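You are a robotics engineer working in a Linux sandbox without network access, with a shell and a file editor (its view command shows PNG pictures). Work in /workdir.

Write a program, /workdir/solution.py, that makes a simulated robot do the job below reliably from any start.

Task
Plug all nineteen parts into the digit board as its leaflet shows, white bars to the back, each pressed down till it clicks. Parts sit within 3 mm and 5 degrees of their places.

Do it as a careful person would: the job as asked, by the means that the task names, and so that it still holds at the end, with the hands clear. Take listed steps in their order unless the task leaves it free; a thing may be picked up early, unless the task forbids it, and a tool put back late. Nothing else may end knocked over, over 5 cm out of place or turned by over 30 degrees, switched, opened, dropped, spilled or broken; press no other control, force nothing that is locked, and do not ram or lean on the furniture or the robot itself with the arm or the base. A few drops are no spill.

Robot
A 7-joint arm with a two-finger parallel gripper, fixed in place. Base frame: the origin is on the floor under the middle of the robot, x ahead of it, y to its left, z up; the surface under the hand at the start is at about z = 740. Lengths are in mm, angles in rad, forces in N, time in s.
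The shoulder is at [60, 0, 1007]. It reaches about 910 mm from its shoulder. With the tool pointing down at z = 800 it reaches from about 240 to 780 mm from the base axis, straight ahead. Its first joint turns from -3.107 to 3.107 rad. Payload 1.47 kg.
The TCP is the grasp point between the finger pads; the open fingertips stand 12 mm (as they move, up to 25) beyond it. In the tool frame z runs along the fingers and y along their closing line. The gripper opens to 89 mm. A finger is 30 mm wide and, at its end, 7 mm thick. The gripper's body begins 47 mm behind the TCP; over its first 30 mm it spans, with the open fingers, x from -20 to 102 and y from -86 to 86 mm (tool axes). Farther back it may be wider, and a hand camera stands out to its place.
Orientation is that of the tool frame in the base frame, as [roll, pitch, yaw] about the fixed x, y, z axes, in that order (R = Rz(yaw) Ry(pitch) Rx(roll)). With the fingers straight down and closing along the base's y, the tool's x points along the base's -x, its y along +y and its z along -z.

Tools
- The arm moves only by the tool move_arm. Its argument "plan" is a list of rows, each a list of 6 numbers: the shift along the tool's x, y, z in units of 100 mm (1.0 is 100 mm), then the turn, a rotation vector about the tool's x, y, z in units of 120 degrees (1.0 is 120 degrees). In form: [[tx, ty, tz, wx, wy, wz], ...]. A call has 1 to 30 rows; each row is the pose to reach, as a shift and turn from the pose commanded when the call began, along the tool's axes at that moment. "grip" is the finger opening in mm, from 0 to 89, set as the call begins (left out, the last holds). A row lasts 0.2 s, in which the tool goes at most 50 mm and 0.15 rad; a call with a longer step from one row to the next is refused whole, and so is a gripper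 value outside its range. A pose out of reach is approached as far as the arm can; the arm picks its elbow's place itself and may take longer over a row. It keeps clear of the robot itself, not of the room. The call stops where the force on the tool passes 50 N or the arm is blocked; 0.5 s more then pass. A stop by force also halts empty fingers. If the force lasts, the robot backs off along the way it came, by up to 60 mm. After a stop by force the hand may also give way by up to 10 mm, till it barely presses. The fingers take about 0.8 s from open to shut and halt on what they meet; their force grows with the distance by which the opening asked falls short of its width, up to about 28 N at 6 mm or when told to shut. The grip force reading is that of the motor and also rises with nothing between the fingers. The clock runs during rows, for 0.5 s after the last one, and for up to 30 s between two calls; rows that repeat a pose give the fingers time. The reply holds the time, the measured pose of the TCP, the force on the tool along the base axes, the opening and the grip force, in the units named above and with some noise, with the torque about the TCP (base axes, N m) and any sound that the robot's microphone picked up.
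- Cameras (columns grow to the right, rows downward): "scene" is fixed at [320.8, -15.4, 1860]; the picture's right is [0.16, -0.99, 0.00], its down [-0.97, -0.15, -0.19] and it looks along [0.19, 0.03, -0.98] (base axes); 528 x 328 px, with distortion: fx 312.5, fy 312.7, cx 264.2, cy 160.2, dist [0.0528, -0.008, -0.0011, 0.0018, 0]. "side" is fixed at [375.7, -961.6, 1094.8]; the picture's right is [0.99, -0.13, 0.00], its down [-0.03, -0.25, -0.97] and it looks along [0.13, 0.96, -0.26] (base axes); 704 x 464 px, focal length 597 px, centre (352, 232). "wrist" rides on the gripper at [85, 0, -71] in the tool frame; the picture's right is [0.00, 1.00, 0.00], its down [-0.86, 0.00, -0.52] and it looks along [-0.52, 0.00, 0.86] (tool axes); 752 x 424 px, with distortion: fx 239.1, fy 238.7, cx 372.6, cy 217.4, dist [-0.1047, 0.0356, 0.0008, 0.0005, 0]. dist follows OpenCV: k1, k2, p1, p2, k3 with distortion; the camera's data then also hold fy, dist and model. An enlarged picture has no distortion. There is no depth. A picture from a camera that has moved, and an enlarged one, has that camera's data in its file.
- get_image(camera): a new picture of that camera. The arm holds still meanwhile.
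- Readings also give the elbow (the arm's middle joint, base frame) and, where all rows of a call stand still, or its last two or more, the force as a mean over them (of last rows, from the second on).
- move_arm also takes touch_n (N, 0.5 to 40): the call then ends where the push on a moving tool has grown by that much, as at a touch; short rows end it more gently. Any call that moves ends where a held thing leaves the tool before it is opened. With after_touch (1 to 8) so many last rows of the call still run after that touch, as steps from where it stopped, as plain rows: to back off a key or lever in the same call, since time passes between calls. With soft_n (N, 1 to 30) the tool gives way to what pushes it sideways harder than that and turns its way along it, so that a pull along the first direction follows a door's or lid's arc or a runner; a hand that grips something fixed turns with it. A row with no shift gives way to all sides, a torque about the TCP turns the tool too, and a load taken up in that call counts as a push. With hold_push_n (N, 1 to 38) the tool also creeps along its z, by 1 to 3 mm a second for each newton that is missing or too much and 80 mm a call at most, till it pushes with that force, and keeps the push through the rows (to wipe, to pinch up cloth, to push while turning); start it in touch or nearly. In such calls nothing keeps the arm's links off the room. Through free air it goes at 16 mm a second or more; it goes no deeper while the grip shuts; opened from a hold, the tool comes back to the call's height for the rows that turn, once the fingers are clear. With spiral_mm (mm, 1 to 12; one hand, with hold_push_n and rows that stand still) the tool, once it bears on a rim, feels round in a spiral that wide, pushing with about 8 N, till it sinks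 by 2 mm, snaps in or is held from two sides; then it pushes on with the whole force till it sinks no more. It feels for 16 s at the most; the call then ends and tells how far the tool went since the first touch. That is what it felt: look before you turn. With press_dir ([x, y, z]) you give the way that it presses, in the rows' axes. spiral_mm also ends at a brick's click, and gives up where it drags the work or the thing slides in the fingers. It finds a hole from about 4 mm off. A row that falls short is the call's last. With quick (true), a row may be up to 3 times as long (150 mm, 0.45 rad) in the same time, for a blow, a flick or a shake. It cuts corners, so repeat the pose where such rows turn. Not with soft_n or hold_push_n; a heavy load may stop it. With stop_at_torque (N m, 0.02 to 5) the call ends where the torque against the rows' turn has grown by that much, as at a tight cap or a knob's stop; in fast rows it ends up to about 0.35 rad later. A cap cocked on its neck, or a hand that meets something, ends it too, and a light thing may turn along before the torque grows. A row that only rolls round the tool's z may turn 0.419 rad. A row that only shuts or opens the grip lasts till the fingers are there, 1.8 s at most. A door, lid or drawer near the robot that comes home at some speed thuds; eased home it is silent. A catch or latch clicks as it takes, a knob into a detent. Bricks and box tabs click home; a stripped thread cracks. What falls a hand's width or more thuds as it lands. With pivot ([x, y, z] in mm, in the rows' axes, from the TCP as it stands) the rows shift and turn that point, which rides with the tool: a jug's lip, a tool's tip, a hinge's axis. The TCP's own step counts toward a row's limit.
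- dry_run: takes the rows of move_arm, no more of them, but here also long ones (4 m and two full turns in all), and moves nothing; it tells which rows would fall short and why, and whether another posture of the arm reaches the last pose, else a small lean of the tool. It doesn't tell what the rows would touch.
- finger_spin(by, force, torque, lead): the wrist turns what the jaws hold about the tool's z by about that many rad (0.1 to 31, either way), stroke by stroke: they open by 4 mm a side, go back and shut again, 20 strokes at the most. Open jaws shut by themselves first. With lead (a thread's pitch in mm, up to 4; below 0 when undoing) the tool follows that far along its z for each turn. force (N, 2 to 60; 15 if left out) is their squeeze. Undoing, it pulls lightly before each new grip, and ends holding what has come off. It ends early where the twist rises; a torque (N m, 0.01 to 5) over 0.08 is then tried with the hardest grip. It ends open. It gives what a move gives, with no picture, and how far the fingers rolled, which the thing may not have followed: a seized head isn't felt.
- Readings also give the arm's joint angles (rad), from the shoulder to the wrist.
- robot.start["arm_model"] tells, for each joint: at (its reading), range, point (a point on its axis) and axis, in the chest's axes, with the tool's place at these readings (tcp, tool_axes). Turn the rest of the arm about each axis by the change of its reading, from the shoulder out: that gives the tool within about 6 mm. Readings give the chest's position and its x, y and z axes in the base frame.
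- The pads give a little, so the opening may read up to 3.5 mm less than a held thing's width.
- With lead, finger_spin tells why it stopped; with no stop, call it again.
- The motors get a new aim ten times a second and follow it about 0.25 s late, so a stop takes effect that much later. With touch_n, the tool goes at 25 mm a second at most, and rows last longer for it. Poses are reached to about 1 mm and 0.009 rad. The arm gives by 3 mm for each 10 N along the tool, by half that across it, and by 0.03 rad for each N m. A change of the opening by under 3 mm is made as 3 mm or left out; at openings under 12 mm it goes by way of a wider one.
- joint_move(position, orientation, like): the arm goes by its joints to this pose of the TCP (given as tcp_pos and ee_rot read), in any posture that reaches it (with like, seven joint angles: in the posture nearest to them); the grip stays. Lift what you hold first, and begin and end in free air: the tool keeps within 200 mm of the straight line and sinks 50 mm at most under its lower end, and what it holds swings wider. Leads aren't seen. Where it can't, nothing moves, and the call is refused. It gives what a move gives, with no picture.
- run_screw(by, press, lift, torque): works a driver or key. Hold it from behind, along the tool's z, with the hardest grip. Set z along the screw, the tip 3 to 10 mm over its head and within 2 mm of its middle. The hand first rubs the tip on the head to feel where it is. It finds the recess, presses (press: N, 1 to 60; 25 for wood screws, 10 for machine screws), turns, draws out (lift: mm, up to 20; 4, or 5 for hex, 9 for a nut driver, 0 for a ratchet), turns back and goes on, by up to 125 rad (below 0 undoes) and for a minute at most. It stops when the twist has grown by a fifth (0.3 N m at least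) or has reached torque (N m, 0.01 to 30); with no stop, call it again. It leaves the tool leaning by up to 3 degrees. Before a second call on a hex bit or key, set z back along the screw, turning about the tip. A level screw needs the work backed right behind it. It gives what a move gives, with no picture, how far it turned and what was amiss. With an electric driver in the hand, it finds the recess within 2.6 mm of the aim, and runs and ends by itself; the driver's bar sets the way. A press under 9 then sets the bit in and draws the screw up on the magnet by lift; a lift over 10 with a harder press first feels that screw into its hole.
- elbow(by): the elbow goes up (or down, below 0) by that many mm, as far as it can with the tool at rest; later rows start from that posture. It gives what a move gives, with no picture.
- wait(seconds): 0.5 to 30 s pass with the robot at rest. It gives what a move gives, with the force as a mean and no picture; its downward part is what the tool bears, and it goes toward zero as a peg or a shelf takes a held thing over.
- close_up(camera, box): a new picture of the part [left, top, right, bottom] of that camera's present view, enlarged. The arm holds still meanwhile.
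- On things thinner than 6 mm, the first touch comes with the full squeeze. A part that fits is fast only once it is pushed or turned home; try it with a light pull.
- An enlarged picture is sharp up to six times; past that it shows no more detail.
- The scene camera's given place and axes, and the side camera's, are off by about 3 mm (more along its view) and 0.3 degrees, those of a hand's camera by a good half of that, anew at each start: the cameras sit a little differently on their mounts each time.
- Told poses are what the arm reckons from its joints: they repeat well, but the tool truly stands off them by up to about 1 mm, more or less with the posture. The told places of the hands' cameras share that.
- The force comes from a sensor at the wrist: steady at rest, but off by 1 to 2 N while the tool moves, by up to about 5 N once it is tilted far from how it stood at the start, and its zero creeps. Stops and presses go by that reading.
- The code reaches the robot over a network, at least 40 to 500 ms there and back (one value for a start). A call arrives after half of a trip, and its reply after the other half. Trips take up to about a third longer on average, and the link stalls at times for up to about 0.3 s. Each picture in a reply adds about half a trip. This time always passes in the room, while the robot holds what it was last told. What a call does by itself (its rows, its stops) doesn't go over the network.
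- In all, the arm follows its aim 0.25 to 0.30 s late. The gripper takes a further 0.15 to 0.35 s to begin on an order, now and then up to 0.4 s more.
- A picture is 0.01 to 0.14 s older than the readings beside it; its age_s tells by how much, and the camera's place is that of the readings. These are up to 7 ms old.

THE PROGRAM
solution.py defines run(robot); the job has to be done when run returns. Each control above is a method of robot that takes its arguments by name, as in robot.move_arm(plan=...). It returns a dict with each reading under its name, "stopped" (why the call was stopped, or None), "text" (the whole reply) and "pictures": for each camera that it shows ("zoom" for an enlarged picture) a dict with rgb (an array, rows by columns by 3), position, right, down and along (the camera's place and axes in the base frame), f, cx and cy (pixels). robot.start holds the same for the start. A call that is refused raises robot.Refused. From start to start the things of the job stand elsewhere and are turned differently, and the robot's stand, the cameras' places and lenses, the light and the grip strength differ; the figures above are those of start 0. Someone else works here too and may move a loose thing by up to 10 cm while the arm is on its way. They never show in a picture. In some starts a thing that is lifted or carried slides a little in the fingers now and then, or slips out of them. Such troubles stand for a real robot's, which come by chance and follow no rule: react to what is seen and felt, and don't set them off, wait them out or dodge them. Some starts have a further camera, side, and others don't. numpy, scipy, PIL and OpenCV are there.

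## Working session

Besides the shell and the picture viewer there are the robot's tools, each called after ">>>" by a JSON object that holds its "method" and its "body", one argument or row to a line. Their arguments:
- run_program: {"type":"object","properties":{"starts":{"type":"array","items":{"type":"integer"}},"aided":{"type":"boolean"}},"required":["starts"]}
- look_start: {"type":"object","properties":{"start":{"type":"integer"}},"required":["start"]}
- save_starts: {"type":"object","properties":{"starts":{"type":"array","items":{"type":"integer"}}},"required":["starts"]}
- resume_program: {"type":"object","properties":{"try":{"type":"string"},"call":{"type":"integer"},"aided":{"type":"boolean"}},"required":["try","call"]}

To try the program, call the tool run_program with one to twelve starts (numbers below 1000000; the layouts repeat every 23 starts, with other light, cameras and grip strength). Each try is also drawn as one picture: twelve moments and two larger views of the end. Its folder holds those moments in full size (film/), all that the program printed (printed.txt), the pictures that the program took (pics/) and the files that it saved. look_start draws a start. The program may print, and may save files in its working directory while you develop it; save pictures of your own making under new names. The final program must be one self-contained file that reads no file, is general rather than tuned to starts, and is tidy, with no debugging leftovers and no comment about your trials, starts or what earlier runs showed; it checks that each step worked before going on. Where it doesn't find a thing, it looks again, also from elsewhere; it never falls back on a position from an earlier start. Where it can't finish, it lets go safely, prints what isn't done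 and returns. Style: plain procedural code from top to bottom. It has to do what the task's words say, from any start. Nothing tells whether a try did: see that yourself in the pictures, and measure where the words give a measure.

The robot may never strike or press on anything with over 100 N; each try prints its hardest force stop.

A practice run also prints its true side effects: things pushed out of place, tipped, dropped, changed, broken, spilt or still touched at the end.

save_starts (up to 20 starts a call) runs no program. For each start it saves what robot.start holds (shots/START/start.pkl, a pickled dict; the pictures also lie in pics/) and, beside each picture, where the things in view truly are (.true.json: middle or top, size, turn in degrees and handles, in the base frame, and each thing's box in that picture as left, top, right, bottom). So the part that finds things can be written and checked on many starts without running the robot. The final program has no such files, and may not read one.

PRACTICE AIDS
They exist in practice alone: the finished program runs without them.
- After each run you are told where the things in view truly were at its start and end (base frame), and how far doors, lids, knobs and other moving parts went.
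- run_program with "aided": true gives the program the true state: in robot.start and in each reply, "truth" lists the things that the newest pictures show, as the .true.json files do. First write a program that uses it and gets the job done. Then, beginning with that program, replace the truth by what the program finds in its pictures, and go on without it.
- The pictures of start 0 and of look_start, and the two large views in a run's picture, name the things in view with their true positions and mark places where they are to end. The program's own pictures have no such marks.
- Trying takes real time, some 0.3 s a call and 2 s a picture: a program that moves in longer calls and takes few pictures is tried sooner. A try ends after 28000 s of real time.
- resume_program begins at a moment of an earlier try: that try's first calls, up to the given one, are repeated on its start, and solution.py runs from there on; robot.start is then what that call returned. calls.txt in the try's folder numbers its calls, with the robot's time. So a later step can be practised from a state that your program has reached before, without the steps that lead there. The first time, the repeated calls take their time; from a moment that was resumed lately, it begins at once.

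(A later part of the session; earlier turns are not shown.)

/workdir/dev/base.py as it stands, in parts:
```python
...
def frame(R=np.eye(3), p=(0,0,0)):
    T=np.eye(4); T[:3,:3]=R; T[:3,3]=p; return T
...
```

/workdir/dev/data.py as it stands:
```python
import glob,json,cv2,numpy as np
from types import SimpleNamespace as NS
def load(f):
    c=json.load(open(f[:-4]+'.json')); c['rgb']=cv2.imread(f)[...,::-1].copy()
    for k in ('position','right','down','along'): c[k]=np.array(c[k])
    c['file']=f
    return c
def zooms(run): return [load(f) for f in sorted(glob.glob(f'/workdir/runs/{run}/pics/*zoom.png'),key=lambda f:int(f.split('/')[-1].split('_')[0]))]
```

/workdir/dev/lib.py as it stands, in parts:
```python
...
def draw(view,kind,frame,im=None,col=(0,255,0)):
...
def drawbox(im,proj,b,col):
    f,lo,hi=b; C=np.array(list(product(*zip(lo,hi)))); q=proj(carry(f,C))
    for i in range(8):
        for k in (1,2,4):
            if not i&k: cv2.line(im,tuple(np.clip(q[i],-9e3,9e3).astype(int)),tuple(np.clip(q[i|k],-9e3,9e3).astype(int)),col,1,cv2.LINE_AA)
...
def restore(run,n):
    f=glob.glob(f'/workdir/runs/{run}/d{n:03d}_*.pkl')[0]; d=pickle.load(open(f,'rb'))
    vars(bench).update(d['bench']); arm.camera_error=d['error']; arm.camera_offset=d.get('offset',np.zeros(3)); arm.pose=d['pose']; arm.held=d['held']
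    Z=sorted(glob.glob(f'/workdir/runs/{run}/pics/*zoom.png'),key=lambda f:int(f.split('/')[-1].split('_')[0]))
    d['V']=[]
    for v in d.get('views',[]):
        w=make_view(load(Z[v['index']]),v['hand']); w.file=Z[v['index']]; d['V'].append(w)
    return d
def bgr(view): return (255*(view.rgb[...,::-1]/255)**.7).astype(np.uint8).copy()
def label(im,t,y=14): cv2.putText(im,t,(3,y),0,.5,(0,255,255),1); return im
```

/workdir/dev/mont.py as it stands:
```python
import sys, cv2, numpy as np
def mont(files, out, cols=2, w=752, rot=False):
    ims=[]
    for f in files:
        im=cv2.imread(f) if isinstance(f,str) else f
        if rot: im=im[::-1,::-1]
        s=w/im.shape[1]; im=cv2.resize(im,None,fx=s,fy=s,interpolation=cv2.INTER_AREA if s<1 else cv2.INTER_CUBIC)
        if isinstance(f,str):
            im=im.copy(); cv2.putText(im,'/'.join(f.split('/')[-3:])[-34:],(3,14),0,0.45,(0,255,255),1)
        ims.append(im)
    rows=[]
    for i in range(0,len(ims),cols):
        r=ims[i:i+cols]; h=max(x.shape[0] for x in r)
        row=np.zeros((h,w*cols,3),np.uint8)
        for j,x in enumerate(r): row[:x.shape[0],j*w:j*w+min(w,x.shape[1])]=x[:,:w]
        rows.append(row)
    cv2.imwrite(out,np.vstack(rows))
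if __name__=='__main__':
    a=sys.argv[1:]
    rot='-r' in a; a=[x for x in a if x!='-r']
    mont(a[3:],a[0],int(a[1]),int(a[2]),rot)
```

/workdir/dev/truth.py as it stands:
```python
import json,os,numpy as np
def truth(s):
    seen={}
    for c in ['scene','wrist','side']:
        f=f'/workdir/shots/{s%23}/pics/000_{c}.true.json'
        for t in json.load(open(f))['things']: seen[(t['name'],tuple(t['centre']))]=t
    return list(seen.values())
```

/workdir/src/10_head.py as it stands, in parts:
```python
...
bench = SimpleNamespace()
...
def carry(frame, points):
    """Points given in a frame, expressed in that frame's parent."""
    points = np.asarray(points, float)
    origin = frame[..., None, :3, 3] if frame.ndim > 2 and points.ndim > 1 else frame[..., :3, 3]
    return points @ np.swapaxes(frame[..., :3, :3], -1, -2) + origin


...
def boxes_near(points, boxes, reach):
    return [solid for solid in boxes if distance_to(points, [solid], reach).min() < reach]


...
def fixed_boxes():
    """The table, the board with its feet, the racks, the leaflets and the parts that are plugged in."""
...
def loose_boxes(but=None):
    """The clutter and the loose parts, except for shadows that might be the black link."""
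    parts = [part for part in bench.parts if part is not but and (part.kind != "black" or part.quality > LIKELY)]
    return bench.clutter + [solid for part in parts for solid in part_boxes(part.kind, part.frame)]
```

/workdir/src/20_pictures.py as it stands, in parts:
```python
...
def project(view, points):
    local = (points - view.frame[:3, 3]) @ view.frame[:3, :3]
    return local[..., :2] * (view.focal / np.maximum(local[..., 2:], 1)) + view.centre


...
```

View /tmp/o.png

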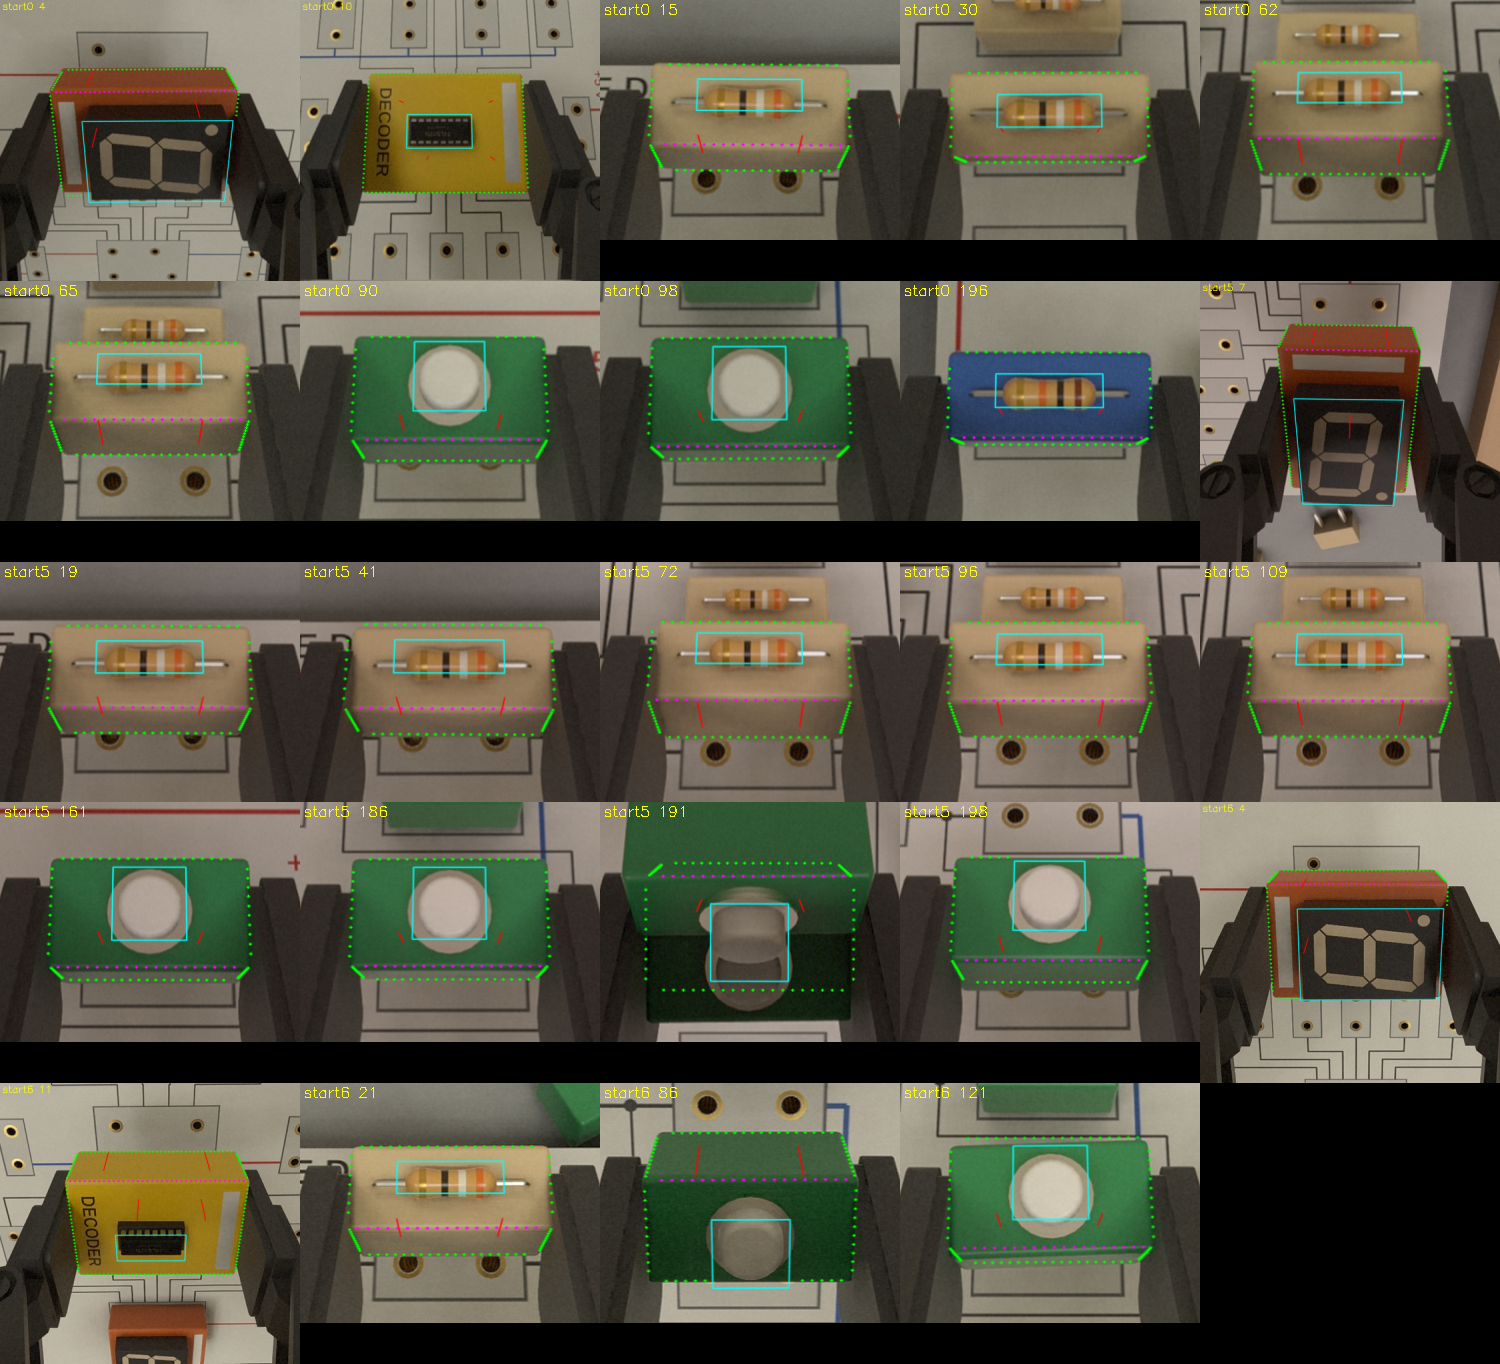

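```bash
cd /workdir; python3 dev/log.py 018_start5 | cut -c1-330 | sed -n '1,200p' | grep -v "^close.*plan none" | uniq | head -150
```

```text
##### 018_start5

board [589.11 -139.9 762.62] -0.07 [-1.96 -0.1 0.32] [0.73 0.36 -0.7] [155.81 140. 129.06]
== display [0. -118.] t=21.3 call 12 pic 6 wall 32 | Trying another viewpoint: no clear way was found. | Trying another viewpoint: no clear way was found. | Trying another viewpoint: no clear way was found.
survey d1 13 2 2 7 dis2.1 dec2.3 bei2.1 bei2.0 bei1.9 bei2.0 bei1.9 bei1.9 bei2.1 gre2.1 gre2.2 gre2.2 gre2.2 blu2.2 blu2.1 blu2.2 blu2.0 red2.1 bla2.
close d2 2v display [720.5 -517.4 762.1] q2.00 up[-0. -0. 1.] 
close d3 3v display [720.1 -517.3 761.7] q2.06 up[-0.01 0.03 1.]  | plan d4 stage cost 7.4 (1.3) w44 o53.0 lean 46/45 over 11.4 [344. -319. 753.]
close d5 2v display [344.3 -319.1 761.1] q2.16 up[0.02 0.04 1.]  | plan d6 plug cost 0.7 (0.6) w44 o53.0 lean 7/5 over 0.8 | d7 held -1.2 0.1 0.5 r-0.2 q1.47/1.45 | d8 held 0.2 -0.0 -0.4 r0.0 q1.50/1.43 | stands False d9 [0.31 0.63 -0.05 0.71 6.88]
TRY display part: the part doesn't seem to stand in its sockets.
close d10 2v display [588.7 -258. 773.6] q2.08 up[-0. -0. 1.]  | press h2.3 25 0.58 True | STOP stopped in row 3: the held thing left the tool; the commanded pose is now the measured one [584.5, -256.3, 820.6] [-0.1, 0.2, -0.7]
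== decoder [0. 22.] t=297.3 call 108 pic 31 wall 1008
close d11 2v decoder [426.2 197.2 762.6] q2.23 up[0. -0. 1.]  | plan d12 plug cost 0.7 (0.6) w42 o51.0 lean 5/5 over 0.3 | d13 held -2.5 0.3 -1.4 r-0.5 q1.75/1.79 | touch6 9.43 | d14 held 0.0 -0.0 0.0 r0.0 q1.88/1.83 | d15 held -0.1 -0.3 0.4 r0.0 q1.88/1.82 | press h2.2 25 0.88 True
== beige [84. -46.] t=387.9 call 142 pic 38 wall 1093
close d17 2v beige [737.6 -272. 747.5] q2.19 up[-1. 0.08 0.05]  | plan d18 plug cost 2.9 (1.7) w32 o41.0 lean 32/55 over 8.1 | d19 held 4.0 0.2 -1.1 r-13.1 q1.51/1.61 | touch6 10.29 | d20 held 1.6 -0.5 -4.4 r-6.7 q1.35/1.53 | touch6 5.07 | d21 held 0.6 0.2 -0.1 r-0.0 q1.71/1.63 | stands False d22 [0.71 0.06 1.55 -1.01 9.08]
TRY beige part: the part doesn't seem to stand in its sockets.
close d23 2v beige [672.5 -185.9 771.8] q1.00 up[-0.14 0.03 0.99] 
close d24 3v beige None | Trying another viewpoint: no clear way was found.
survey d25 14 2 2 7 bei2.2 bei2.1 bei1.9 bei1.9 bei2.0 bei2.1 gre2.1 gre2.2 gre2.2 gre2.2 blu2.2 blu2.2 blu2.2 blu2.0 red2.1 bla2.0 bei2.0 bla1.5 bla1
close d26 2v beige [761.2 -372.1 745.6] q2.19 up[-1. 0. -0.]  | plan d27 stage cost 8.5 (2.3) w32 o41.0 lean 50/50 over 22.5 [350. -314. 746.]
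close d28 2v beige [364.7 -166.4 745.6] q2.15 up[-1. -0. -0.]  | plan d29 plug cost 3.7 (1.5) w32 o41.0 lean 30/60 over 7.9 | d30 held 0.1 -0.1 -4.1 r1.3 q1.56/1.60
TRY beige part: the part sits too badly in the fingers.
close d31 2v beige [426.7 -59.4 745.6] q2.11 up[-1. -0. 0.]  | plan d32 plug cost 3.8 (1.6) w32 o41.0 lean 30/60 over 7.9
TRY beige part: the part isn't where it was.
close d33 2v beige [426.4 -59.3 745.6] q2.12 up[-1. -0. 0.]  | plan d34 plug cost 5.6 (2.0) w32 o41.0 lean 45/45 over 6.7 | d35 held 4.2 -0.3 -0.2 r-6.0 q1.24/1.27 | touch6 8.73 | d36 held 0.1 -0.0 0.6 r-0.0 q1.29/1.26 | touch6 9.07 | d37 held 0.4 0.1 0.4 r-0.1 q1.26/1.23 | touch6 8.83 | d38 held 1.9 0.2 -0.7 r0.5 q1.25/1.30 | t
TRY beige part: the pins don't find the sockets.
While clearing the hand: a pose is out of reach.
close d39 2v beige [413.8 -247.9 745.6] q2.14 up[-1. 0. 0.]  | plan d40 plug cost 3.0 (1.8) w32 o41.0 lean 35/55 over 8.1 | d41 held -0.9 0.9 -0.3 r-0.1 q1.58/1.56 | d42 held 0.2 -1.0 -4.5 r0.6 q1.56/1.65 | press h2.3 25 0.88 True
== beige [56. -46.] t=937.7 call 334 pic 85 wall 1724
close d44 2v beige [754.8 -187.2 745.6] q2.19 up[-1. 0. -0.]  | plan d45 stage cost 7.0 (0.9) w32 o41.0 lean 15/15 over 10.9 [405. -222. 746.] | touch3 0.22
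close d46 2v beige [403.7 -230.5 745.6] q2.11 up[-1. 0. -0.]  | plan d47 plug cost 3.2 (1.9) w32 o41.0 lean 40/50 over 6.9 | d48 held -0.9 0.4 -3.7 r0.9 q1.59/1.64 | d49 held 0.3 -0.4 0.1 r0.0 q1.77/1.71 | press h2.1 25 0.68 True
== beige [28. -46.] t=1068.2 call 382 pic 94 wall 1860
TRY beige part: no grasp fits.
close d53 2v beige [696.3 -321.2 745.6] q2.03 up[1. -0. -0.] 
TRY beige part: no grasp fits.
close d56 2v beige [341.2 -320.5 745.6] q2.16 up[-1. -0. -0.]  | plan d57 plug cost 3.2 (2.0) w32 o41.0 lean 40/50 over 6.9 | d58 held -0.6 -0.2 -4.0 r0.8 q1.61/1.64 | d59 held -0.3 0.2 -0.0 r0.0 q1.74/1.69 | press h2.3 25 0.98 True
== beige [0. -46.] t=1179.7 call 422 pic 105 wall 1986
close d61 2v beige [332. -184.6 745.6] q2.16 up[-1. 0. -0.]  | plan d62 plug cost 6.1 (2.3) w32 o41.0 lean 35/55 over 8.1 | d63 held 3.2 0.5 2.3 r-3.5 q1.12/1.40 | touch6 6.04 | d64 held 0.1 -0.2 -1.2 r-0.0 q1.35/1.31 | touch6 6.18 | d65 held -0.1 -0.3 0.6 r-0.0 q1.39/1.38 | touch6 6.13 | d66 held -0.0 -0.1 0.3 r-0.0 q1.38/1.32 
TRY beige part: the pins don't find the sockets.
close d67 2v beige [308.5 -490.5 745.6] q2.13 up[-1. -0. 0.]  | plan d68 plug cost 3.7 (2.6) w32 o41.0 lean 35/55 over 8.1 | SLIP 22.4 [311.8 -445.2 885.1]
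TRY beige part: the part slipped. | Trying another viewpoint: no clear way was found. | Trying another viewpoint: no clear way was found. | Trying another viewpoint: no clear way was found.
survey d69 13 2 2 7 bei2.0 gre2.1 gre2.2 gre2.2 gre2.3 blu2.2 blu2.1 blu2.2 blu2.0 red2.1 bla2.1 bei2.1 bei2.1 bei2.1 bla1.3
close d70 2v beige [342.7 -459.9 745.6] q2.19 up[1. 0. -0.]  | plan d71 plug cost 2.7 (1.6) w32 o41.0 lean 30/60 over 7.9 | d72 held -0.1 -0.3 -7.3 r-3.8 q1.36/1.51
TRY beige part: the part sits too badly in the fingers.
close d73 2v beige [371.4 -215.7 745.6] q2.11 up[-1. -0. 0.]  | plan d74 plug cost 3.3 (2.2) w32 o41.0 lean 30/60 over 7.9
TRY beige part: the part isn't where it was.
close d75 2v beige [328.8 161. 745.6] q2.14 up[-1. -0. -0.]  | plan d76 plug cost 2.6 (1.5) w32 o41.0 lean 30/60 over 7.9 | d77 held -0.8 -0.6 -0.1 r-0.3 q1.57/1.55 | d78 held 1.2 0.8 -3.6 r1.3 q1.54/1.55 | press h2.4 25 0.78 True
== beige [-28. -46.] t=1649.0 call 583 pic 141 wall 2524
TRY beige part: no grasp fits.
close d82 2v beige [696.3 -321.2 745.6] q2.03 up[1. -0. -0.] 
close d83 3v beige [696.4 -321.5 745.6] q2.08 up[1. -0. -0.]  | plan d84 stage cost 15.5 (8.9) w38.0 o47.0 lean 5/5 over 29.0 [334. 154. 746.] | touch4 14.97
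TRY beige part: the fingers met something on the way down.
close d85 2v beige [389.4 -319.1 745.6] q2.17 up[-1. 0. -0.]  | plan d86 plug cost 2.7 (1.6) w32 o41.0 lean 30/60 over 7.9 | d87 held 0.3 -0.1 -4.0 r1.0 q1.50/1.54 | d88 held -0.1 0.2 -0.1 r0.0 q1.64/1.58 | press h2.4 25 1.08 True
== beige [-56. -46.] t=1780.3 call 631 pic 153 wall 2678
close d90 2v beige None | Trying another viewpoint: no clear way was found.
survey d91 14 2 2 7 bei2.0 gre2.1 gre2.2 gre2.2 gre2.2 blu2.2 blu2.1 blu2.2 blu2.0 red2.1 bla2.1 bei2.1 bla1.2 bla1.1
TRY beige part: no grasp fits.
close d94 2v beige [314.1 -270.4 745.6] q2.18 up[-1. -0. 0.]  | plan d95 plug cost 3.1 (2.0) w32 o41.0 lean 30/60 over 7.9 | d96 held 0.0 0.2 -6.3 r0.8 q1.41/1.52 | d97 held 0.2 -0.4 0.1 r0.0 q1.67/1.59 | press h2.4 25 0.98 True
== beige [-84. -46.] t=1991.2 call 702 pic 177 wall 2935
TRY beige part: no grasp fits.
close d101 2v beige [696.7 -321.4 745.] q2.04 up[1. -0.04 -0.08] 
TRY beige part: no grasp fits.
close d104 2v beige [696.5 -321.8 744.8] q2.04 up[-1. 0.09 0.01] 
close d105 3v beige [696.5 -321.7 745.6] q2.06 up[-1. 0. 0.]  | plan d106 stage cost 15.0 (8.7) w38.0 o43.0 lean 5/5 over 29.0 [394. -314. 746.] | touch3 0.2
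close d107 2v beige [386.7 -321. 745.6] q2.20 up[-1. -0. -0.]  | plan d108 plug cost 2.9 (1.6) w32 o41.0 lean 30/60 over 7.9 | d109 held 0.1 0.5 -5.4 r0.7 q1.38/1.58 | d110 held 0.2 -0.4 0.3 r-0.1 q1.66/1.57 | press h2.4 25 0.78 True
== green [63. 84.] t=2151.2 call 763 pic 192 wall 3096
close d112 2v green [735.8 -43.7 747.6] q2.21 up[-1. 0. 0.]  | plan d113 stage cost 6.7 (0.6) w32 o41.0 lean 10/10 over 9.9 [382. -286. 748.]
close d114 2v green [371.9 -290.1 747.6] q2.14 up[-1. -0. 0.]  | plan d115 plug cost 2.6 (1.4) w32 o41.0 lean 40/50 over 6.4 | d116 held 0.9 -0.1 -4.3 r-5.7 q1.21/1.73 | touch6 7.9 | d117 held 0.3 0.1 0.0 r-0.0 q1.80/1.74 | stands False d118 [0.6 0. -1.17 -0.13 0.96]
TRY green part: the part doesn't seem to stand in its sockets.
close d119 2v green [677.8 -52.2 771.8] q2.13 up[0.99 -0.03 0.1]  | plan d120 stage cost 6.5 (0.5) w32 o41.0 lean 2/5 over 9.9 [377. -281. 748.] | touch3 1.4
close d121 2v green [373.4 -290.6 747.6] q2.20 up[1. 0. 0.]  | plan d122 plug cost 2.5 (1.3) w32 o41.0 lean 40/50 over 6.4 | d123 held -0.6 -0.1 -4.4 r5.5 q1.30/1.73 | touch6 7.42 | d124 held -1.1 -0.0 0.1 r0.0 q1.79/1.74 | stands False d125 [0.6 0. -1. -0.21 0.98]
TRY green part: the part doesn't seem to stand in its sockets.
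close d126 2v green [681.4 -56.5 771.4] q1.83 up[-0.98 0.01 0.21] 
close d127 3v green [680.3 -56.4 772.] q2.05 up[-1. 0.01 0.09] 
close d128 4v green [680.4 -56.4 772.] q1.98 up[-0.99 -0. 0.1]  | plan d129 stage cost 6.5 (0.5) w32 o41.0 lean 1/5 over 11.4 [377. -281. 748.] | touch3 1.34
close d130 2v green [373.2 -289.8 747.6] q2.18 up[-1. -0. -0.]  | plan d131 plug cost 2.4 (1.3) w32 o41.0 lean 40/50 over 6.4 | d132 held 1.0 0.2 -3.3 r-6.0 q1.30/1.75 | touch6 7.58 | d133 held 0.4 -0.2 -0.0 r0.1 q1.80/1.74 | stands False d134 [0.45 0. -1.32 -0.15 1.03]
TRY green part: the part doesn't seem to stand in its sockets.
close d135 2v green [681.4 -56.5 772.1] q2.08 up[-0.99 0.01 0.11]  | plan d136 stage cost 6.5 (0.5) w32 o41.0 lean 1/5 over 11.4 [377. -281. 748.] | touch3 1.75
close d137 2v green [372.8 -289.5 747.6] q2.22 up[-1. 0. 0.]  | plan d138 plug cost 2.5 (1.3) w32 o41.0 lean 40/50 over 6.4 | d139 held 1.4 0.1 -3.7 r-5.8 q1.23/1.74 | touch6 7.67 | d140 held 0.1 0.1 0.0 r0.0 q1.81/1.75 | stands False d141 [0.48 0. -1.45 0.05 0.99]
TRY green part: the part doesn't seem to stand in its sockets.
close d142 2v green [674.8 -55.8 772.] q2.14 up[-1. 0.02 0.08]  | plan d143 stage cost 6.5 (0.5) w32 o41.0 lean 1/5 over 11.4 [390. -206. 748.] | touch3 1.55
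close d144 2v green [383.9 82.6 747.6] q2.16 up[-1. -0. 0.]  | plan d145 plug cost 2.5 (1.3) w32 o41.0 lean 40/50 over 6.4 | d146 held 0.6 0.1 -3.1 r-5.7 q1.47/1.74 | touch6 7.4 | d147 held 0.1 0.1 -0.2 r0.0 q1.81/1.75 | stands False d148 [0.65 0.01 -1.55 0.78 8.99]
TRY green part: the part doesn't seem to stand in its sockets.
close d149 2v green [669.9 -55.4 772.2] q1.95 up[-1. -0.02 0.02] 
close d150 3v green [670.2 -55.4 772.1] q2.11 up[-1. 0. 0.06]  | plan d151 stage cost 6.5 (0.5) w32 o41.0 lean 3/0 over 9.5 [392. -312. 748.] | touch3 1.46
close d152 2v green [387.5 -320.5 747.6] q2.21 up[-1. 0. -0.]  | plan d153 plug cost 2.5 (1.3) w32 o41.0 lean 40/50 over 6.4 | d154 held 0.9 0.1 -3.7 r-5.7 q1.25/1.74 | touch6 7.15 | d155 held 0.0 -0.1 -0.2 r-0.0 q1.82/1.75 | stands False d156 [0.5 0. -1.18 0.11 1.]
TRY green part: the part doesn't seem to stand in its sockets.
close d157 2v green [673.5 -56.4 771.6] q2.08 up[1. -0. 0.]  | solution.py:1598: RuntimeWarning: invalid value encountered in arccos | print(f" plan d{_N['n']} {'plug' if r.plugs else 'stage'} cost {r.cost:.1f} ({g.cost:.1f}) w{g.width} o{g.opening} lean {np.degrees(np.arccos(-g.tool[2,2])):.0f}/{np.degrees(np.arccos(-t[2,2])):.
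close d159 2v green [386.9 -319.9 747.6] q2.21 up[1. 0. -0.]  | plan d160 plug cost 2.6 (1.4) w32 o41.0 lean 40/50 over 6.4 | d161 held -2.4 0.2 -5.3 r6.4 q1.28/1.72 | touch6 7.91 | d162 held 0.1 -0.4 -0.2 r0.0 q1.79/1.74 | stands False d163 [0.56 0. -1.24 -0.08 1.01]
TRY green part: the part doesn't seem to stand in its sockets.
close d164 2v green [676.9 -56.5 772.1] q2.13 up[0.99 -0.02 0.1]  | plan d165 stage cost 6.5 (0.5) w32 o41.0 lean 1/5 over 10.0 [392. -312. 748.] | touch3 1.45
close d166 2v green [388.2 -320.4 747.6] q2.19 up[1. 0. 0.]  | plan d167 plug cost 2.5 (1.3) w32 o41.0 lean 40/50 over 6.4 | d168 held -1.0 0.0 -3.3 r6.1 q1.43/1.73 | touch6 8.1 | d169 held 0.1 -0.1 0.0 r-0.1 q1.79/1.73 | touch6 8.26 | d170 held -0.7 -0.1 -0.1 r-0.2 q1.78/1.74 | d171 held 0.3 0.3 -0.3 r0.0 q1.81/1.76 | press h2.
== green [21. 84.] t=3092.1 call 1116 pic 269 wall 4294
close d173 2v green [738.5 15. 747.6] q2.11 up[-1. -0. 0.]  | plan d174 stage cost 6.6 (0.5) w32 o41.0 lean 5/5 over 9.9 [392. -312. 748.]
close d175 2v green [388. -320.1 747.6] q2.19 up[-1. 0. -0.]  | plan d176 plug cost 2.4 (1.3) w32 o41.0 lean 40/50 over 6.4 | d177 held 1.5 0.1 -3.0 r-6.0 q1.44/1.74 | touch6 8.21 | d178 held 0.3 0.3 -0.5 r-0.1 q1.80/1.74 | touch6 7.79 | d179 held -0.3 -0.3 -0.0 r0.0 q1.81/1.75 | press h-1.0 25 -1.12 False | press h-1.0 34 -1.22
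TRY green part: the part didn't click home.
survey d181 14 2 2 6 gre2.2 blu2.2 blu2.1 blu2.2 blu2.0 red2.2 bla2.0 gre2.2 gre2.0 bla1.3 bla1.2 bla1.1 bla1.0
close d182 2v green [610.7 -56. 771.6] q2.18 up[-1. 0. 0.]  | plan d183 stage cost 6.5 (0.5) w32 o41.0 lean 0/0 over 11.0 [380. -298. 748.]
close d184 2v green [388.3 -214.5 747.6] q2.26 up[-1. 0. 0.]  | plan d185 plug cost 2.4 (1.3) w32 o41.0 lean 40/50 over 6.4 | d186 held 3.8 0.2 -5.5 r-6.7 q1.22/1.72 | touch6 7.76 | d187 held 0.7 0.1 -0.1 r-0.2 q1.81/1.74 | stands False d188 [0.51 0.23 -1.38 0.89 8.99]
TRY green part: the part doesn't seem to stand in its sockets.
close d189 2v green [627.9 -56.1 776.1] q2.10 up[-0.8 -0.02 0.6]  | plan d190 plug cost 1.7 (1.1) w32 o41.0 lean 23/30 over 1.6 | ['heard: pop'] | d191 held 0.3 0.1 -2.6 r6.8 q1.30/1.37 | d192 held 18.5 1.9 10.5 r0.5 q1.45/1.50 | d193 held 0.3 -0.4 -0.1 r-0.1 q1.72/1.68
TRY green part: the part sits too badly in the fingers.
close d194 2v green [418.1 96.1 747.6] q2.16 up[-1. -0. 0.]  | plan d195 stage cost 7.7 (0.9) w32 o41.0 lean 5/5 over 12.7 [336. -165. 748.]
close d196 2v green [455.3 100.1 747.6] q2.25 up[-1. -0. 0.]  | plan d197 plug cost 3.1 (1.3) w32 o41.0 lean 35/55 over 4.4 | d198 held 0.2 0.1 -6.2 r4.8 q1.43/1.62
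TRY green part: the part sits too badly in the fingers.
close d199 2v green [409. 100.8 748.5] q2.25 up[1. 0. 0.03]  | plan d200 stage cost 6.5 (0.5) w32 o41.0 lean 2/nan over 11.0 [403. 92. 748.] | touch3 1.08
TRY green part: no grasp fits.
close d205 2v green [371.6 -305.9 747.6] q2.26 up[-1. 0. -0.]  | plan d206 plug cost 2.5 (1.3) w32 o41.0 lean 40/50 over 6.4 | d207 held 0.8 0.0 -4.5 r-5.6 q1.21/1.72 | touch6 7.22 | d208 held 0.4 0.0 -0.3 r0.1 q1.83/1.74 | stands False d209 [0.59 0. -1.51 0.02 1.04]
TRY green part: the part doesn't seem to stand in its sockets.
close d210 2v green None | OVER BUDGET
END 10 {'calls': 1034, 'pics': 331, 'n': 210, 't': 3808.6} {'viewpoints': 18, 'travel': 34, 'photograph': 8, 'find_board': 3, 'read_survey': 138, 'read_close_ups': 65, 'plan_move': 101, 'measure_held': 32, 'stands_at': 1} wall 5310.468164920807 1798386538.2020776
```

```bash
cd /workdir/dev; cat > g1.py <<'E'
from lib import *
ims=[]
for run,n in (('018_start0',95),('018_start0',200),('018_start5',52),('018_start5',202),('018_start6',90)):
    d=restore(run,n); p=d['part']; print(run,n,p.kind,p.middle,carry(np.linalg.inv(bench.board),p.middle),p.frame[:3,:3].T)
    c=restore(run,n-1); 
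    for v in c['V'][:2]:
        im=bgr(v); draw(v,p.kind,p.frame,im); restore(run,n)
        for b in boxes_near(p.middle,fixed_boxes()[1:],60): drawbox(im,lambda q:project(v,q),b,(255,0,0))
        for b in boxes_near(p.middle,loose_boxes(),60): drawbox(im,lambda q:project(v,q),b,(0,0,255))
        ims.append(label(im,f'{run} {n}'))
mont(ims,'/tmp/o.png',3,520)
E
OMP_NUM_THREADS=1 python3 g1.py
```

```text
018_start0 95 green [719.95 124.59 748.58] [130.23 115.06 -15.  ] [[ 0.    0.    1.  ]
 [-0.99 -0.1   0.  ]
 [ 0.1  -0.99  0.  ]]
018_start0 200 blue [717.12 184.12 746.58] [127.17 174.58 -17.  ] [[-0.   -0.   -1.  ]
 [-0.94 -0.34  0.  ]
 [-0.34  0.94  0.  ]]
018_start5 52 beige [ 696.32 -321.17  745.62] [ 107.43 -181.13  -17.  ] [[ 0.   -0.   -1.  ]
 [ 0.03 -1.    0.  ]
 [-1.   -0.03 -0.  ]]
018_start5 202 green [ 817.57 -394.63  747.62] [ 228.78 -254.44  -15.  ] [[ 0.    0.   -1.  ]
 [-1.    0.07 -0.  ]
 [ 0.07  1.    0.  ]]
018_start6 90 green [796.8  391.69 748.63] [207.71 281.66 -15.  ] [[ 0.    0.   -1.  ]
 [ 0.85 -0.53  0.  ]
 [-0.53 -0.85 -0.  ]]
```

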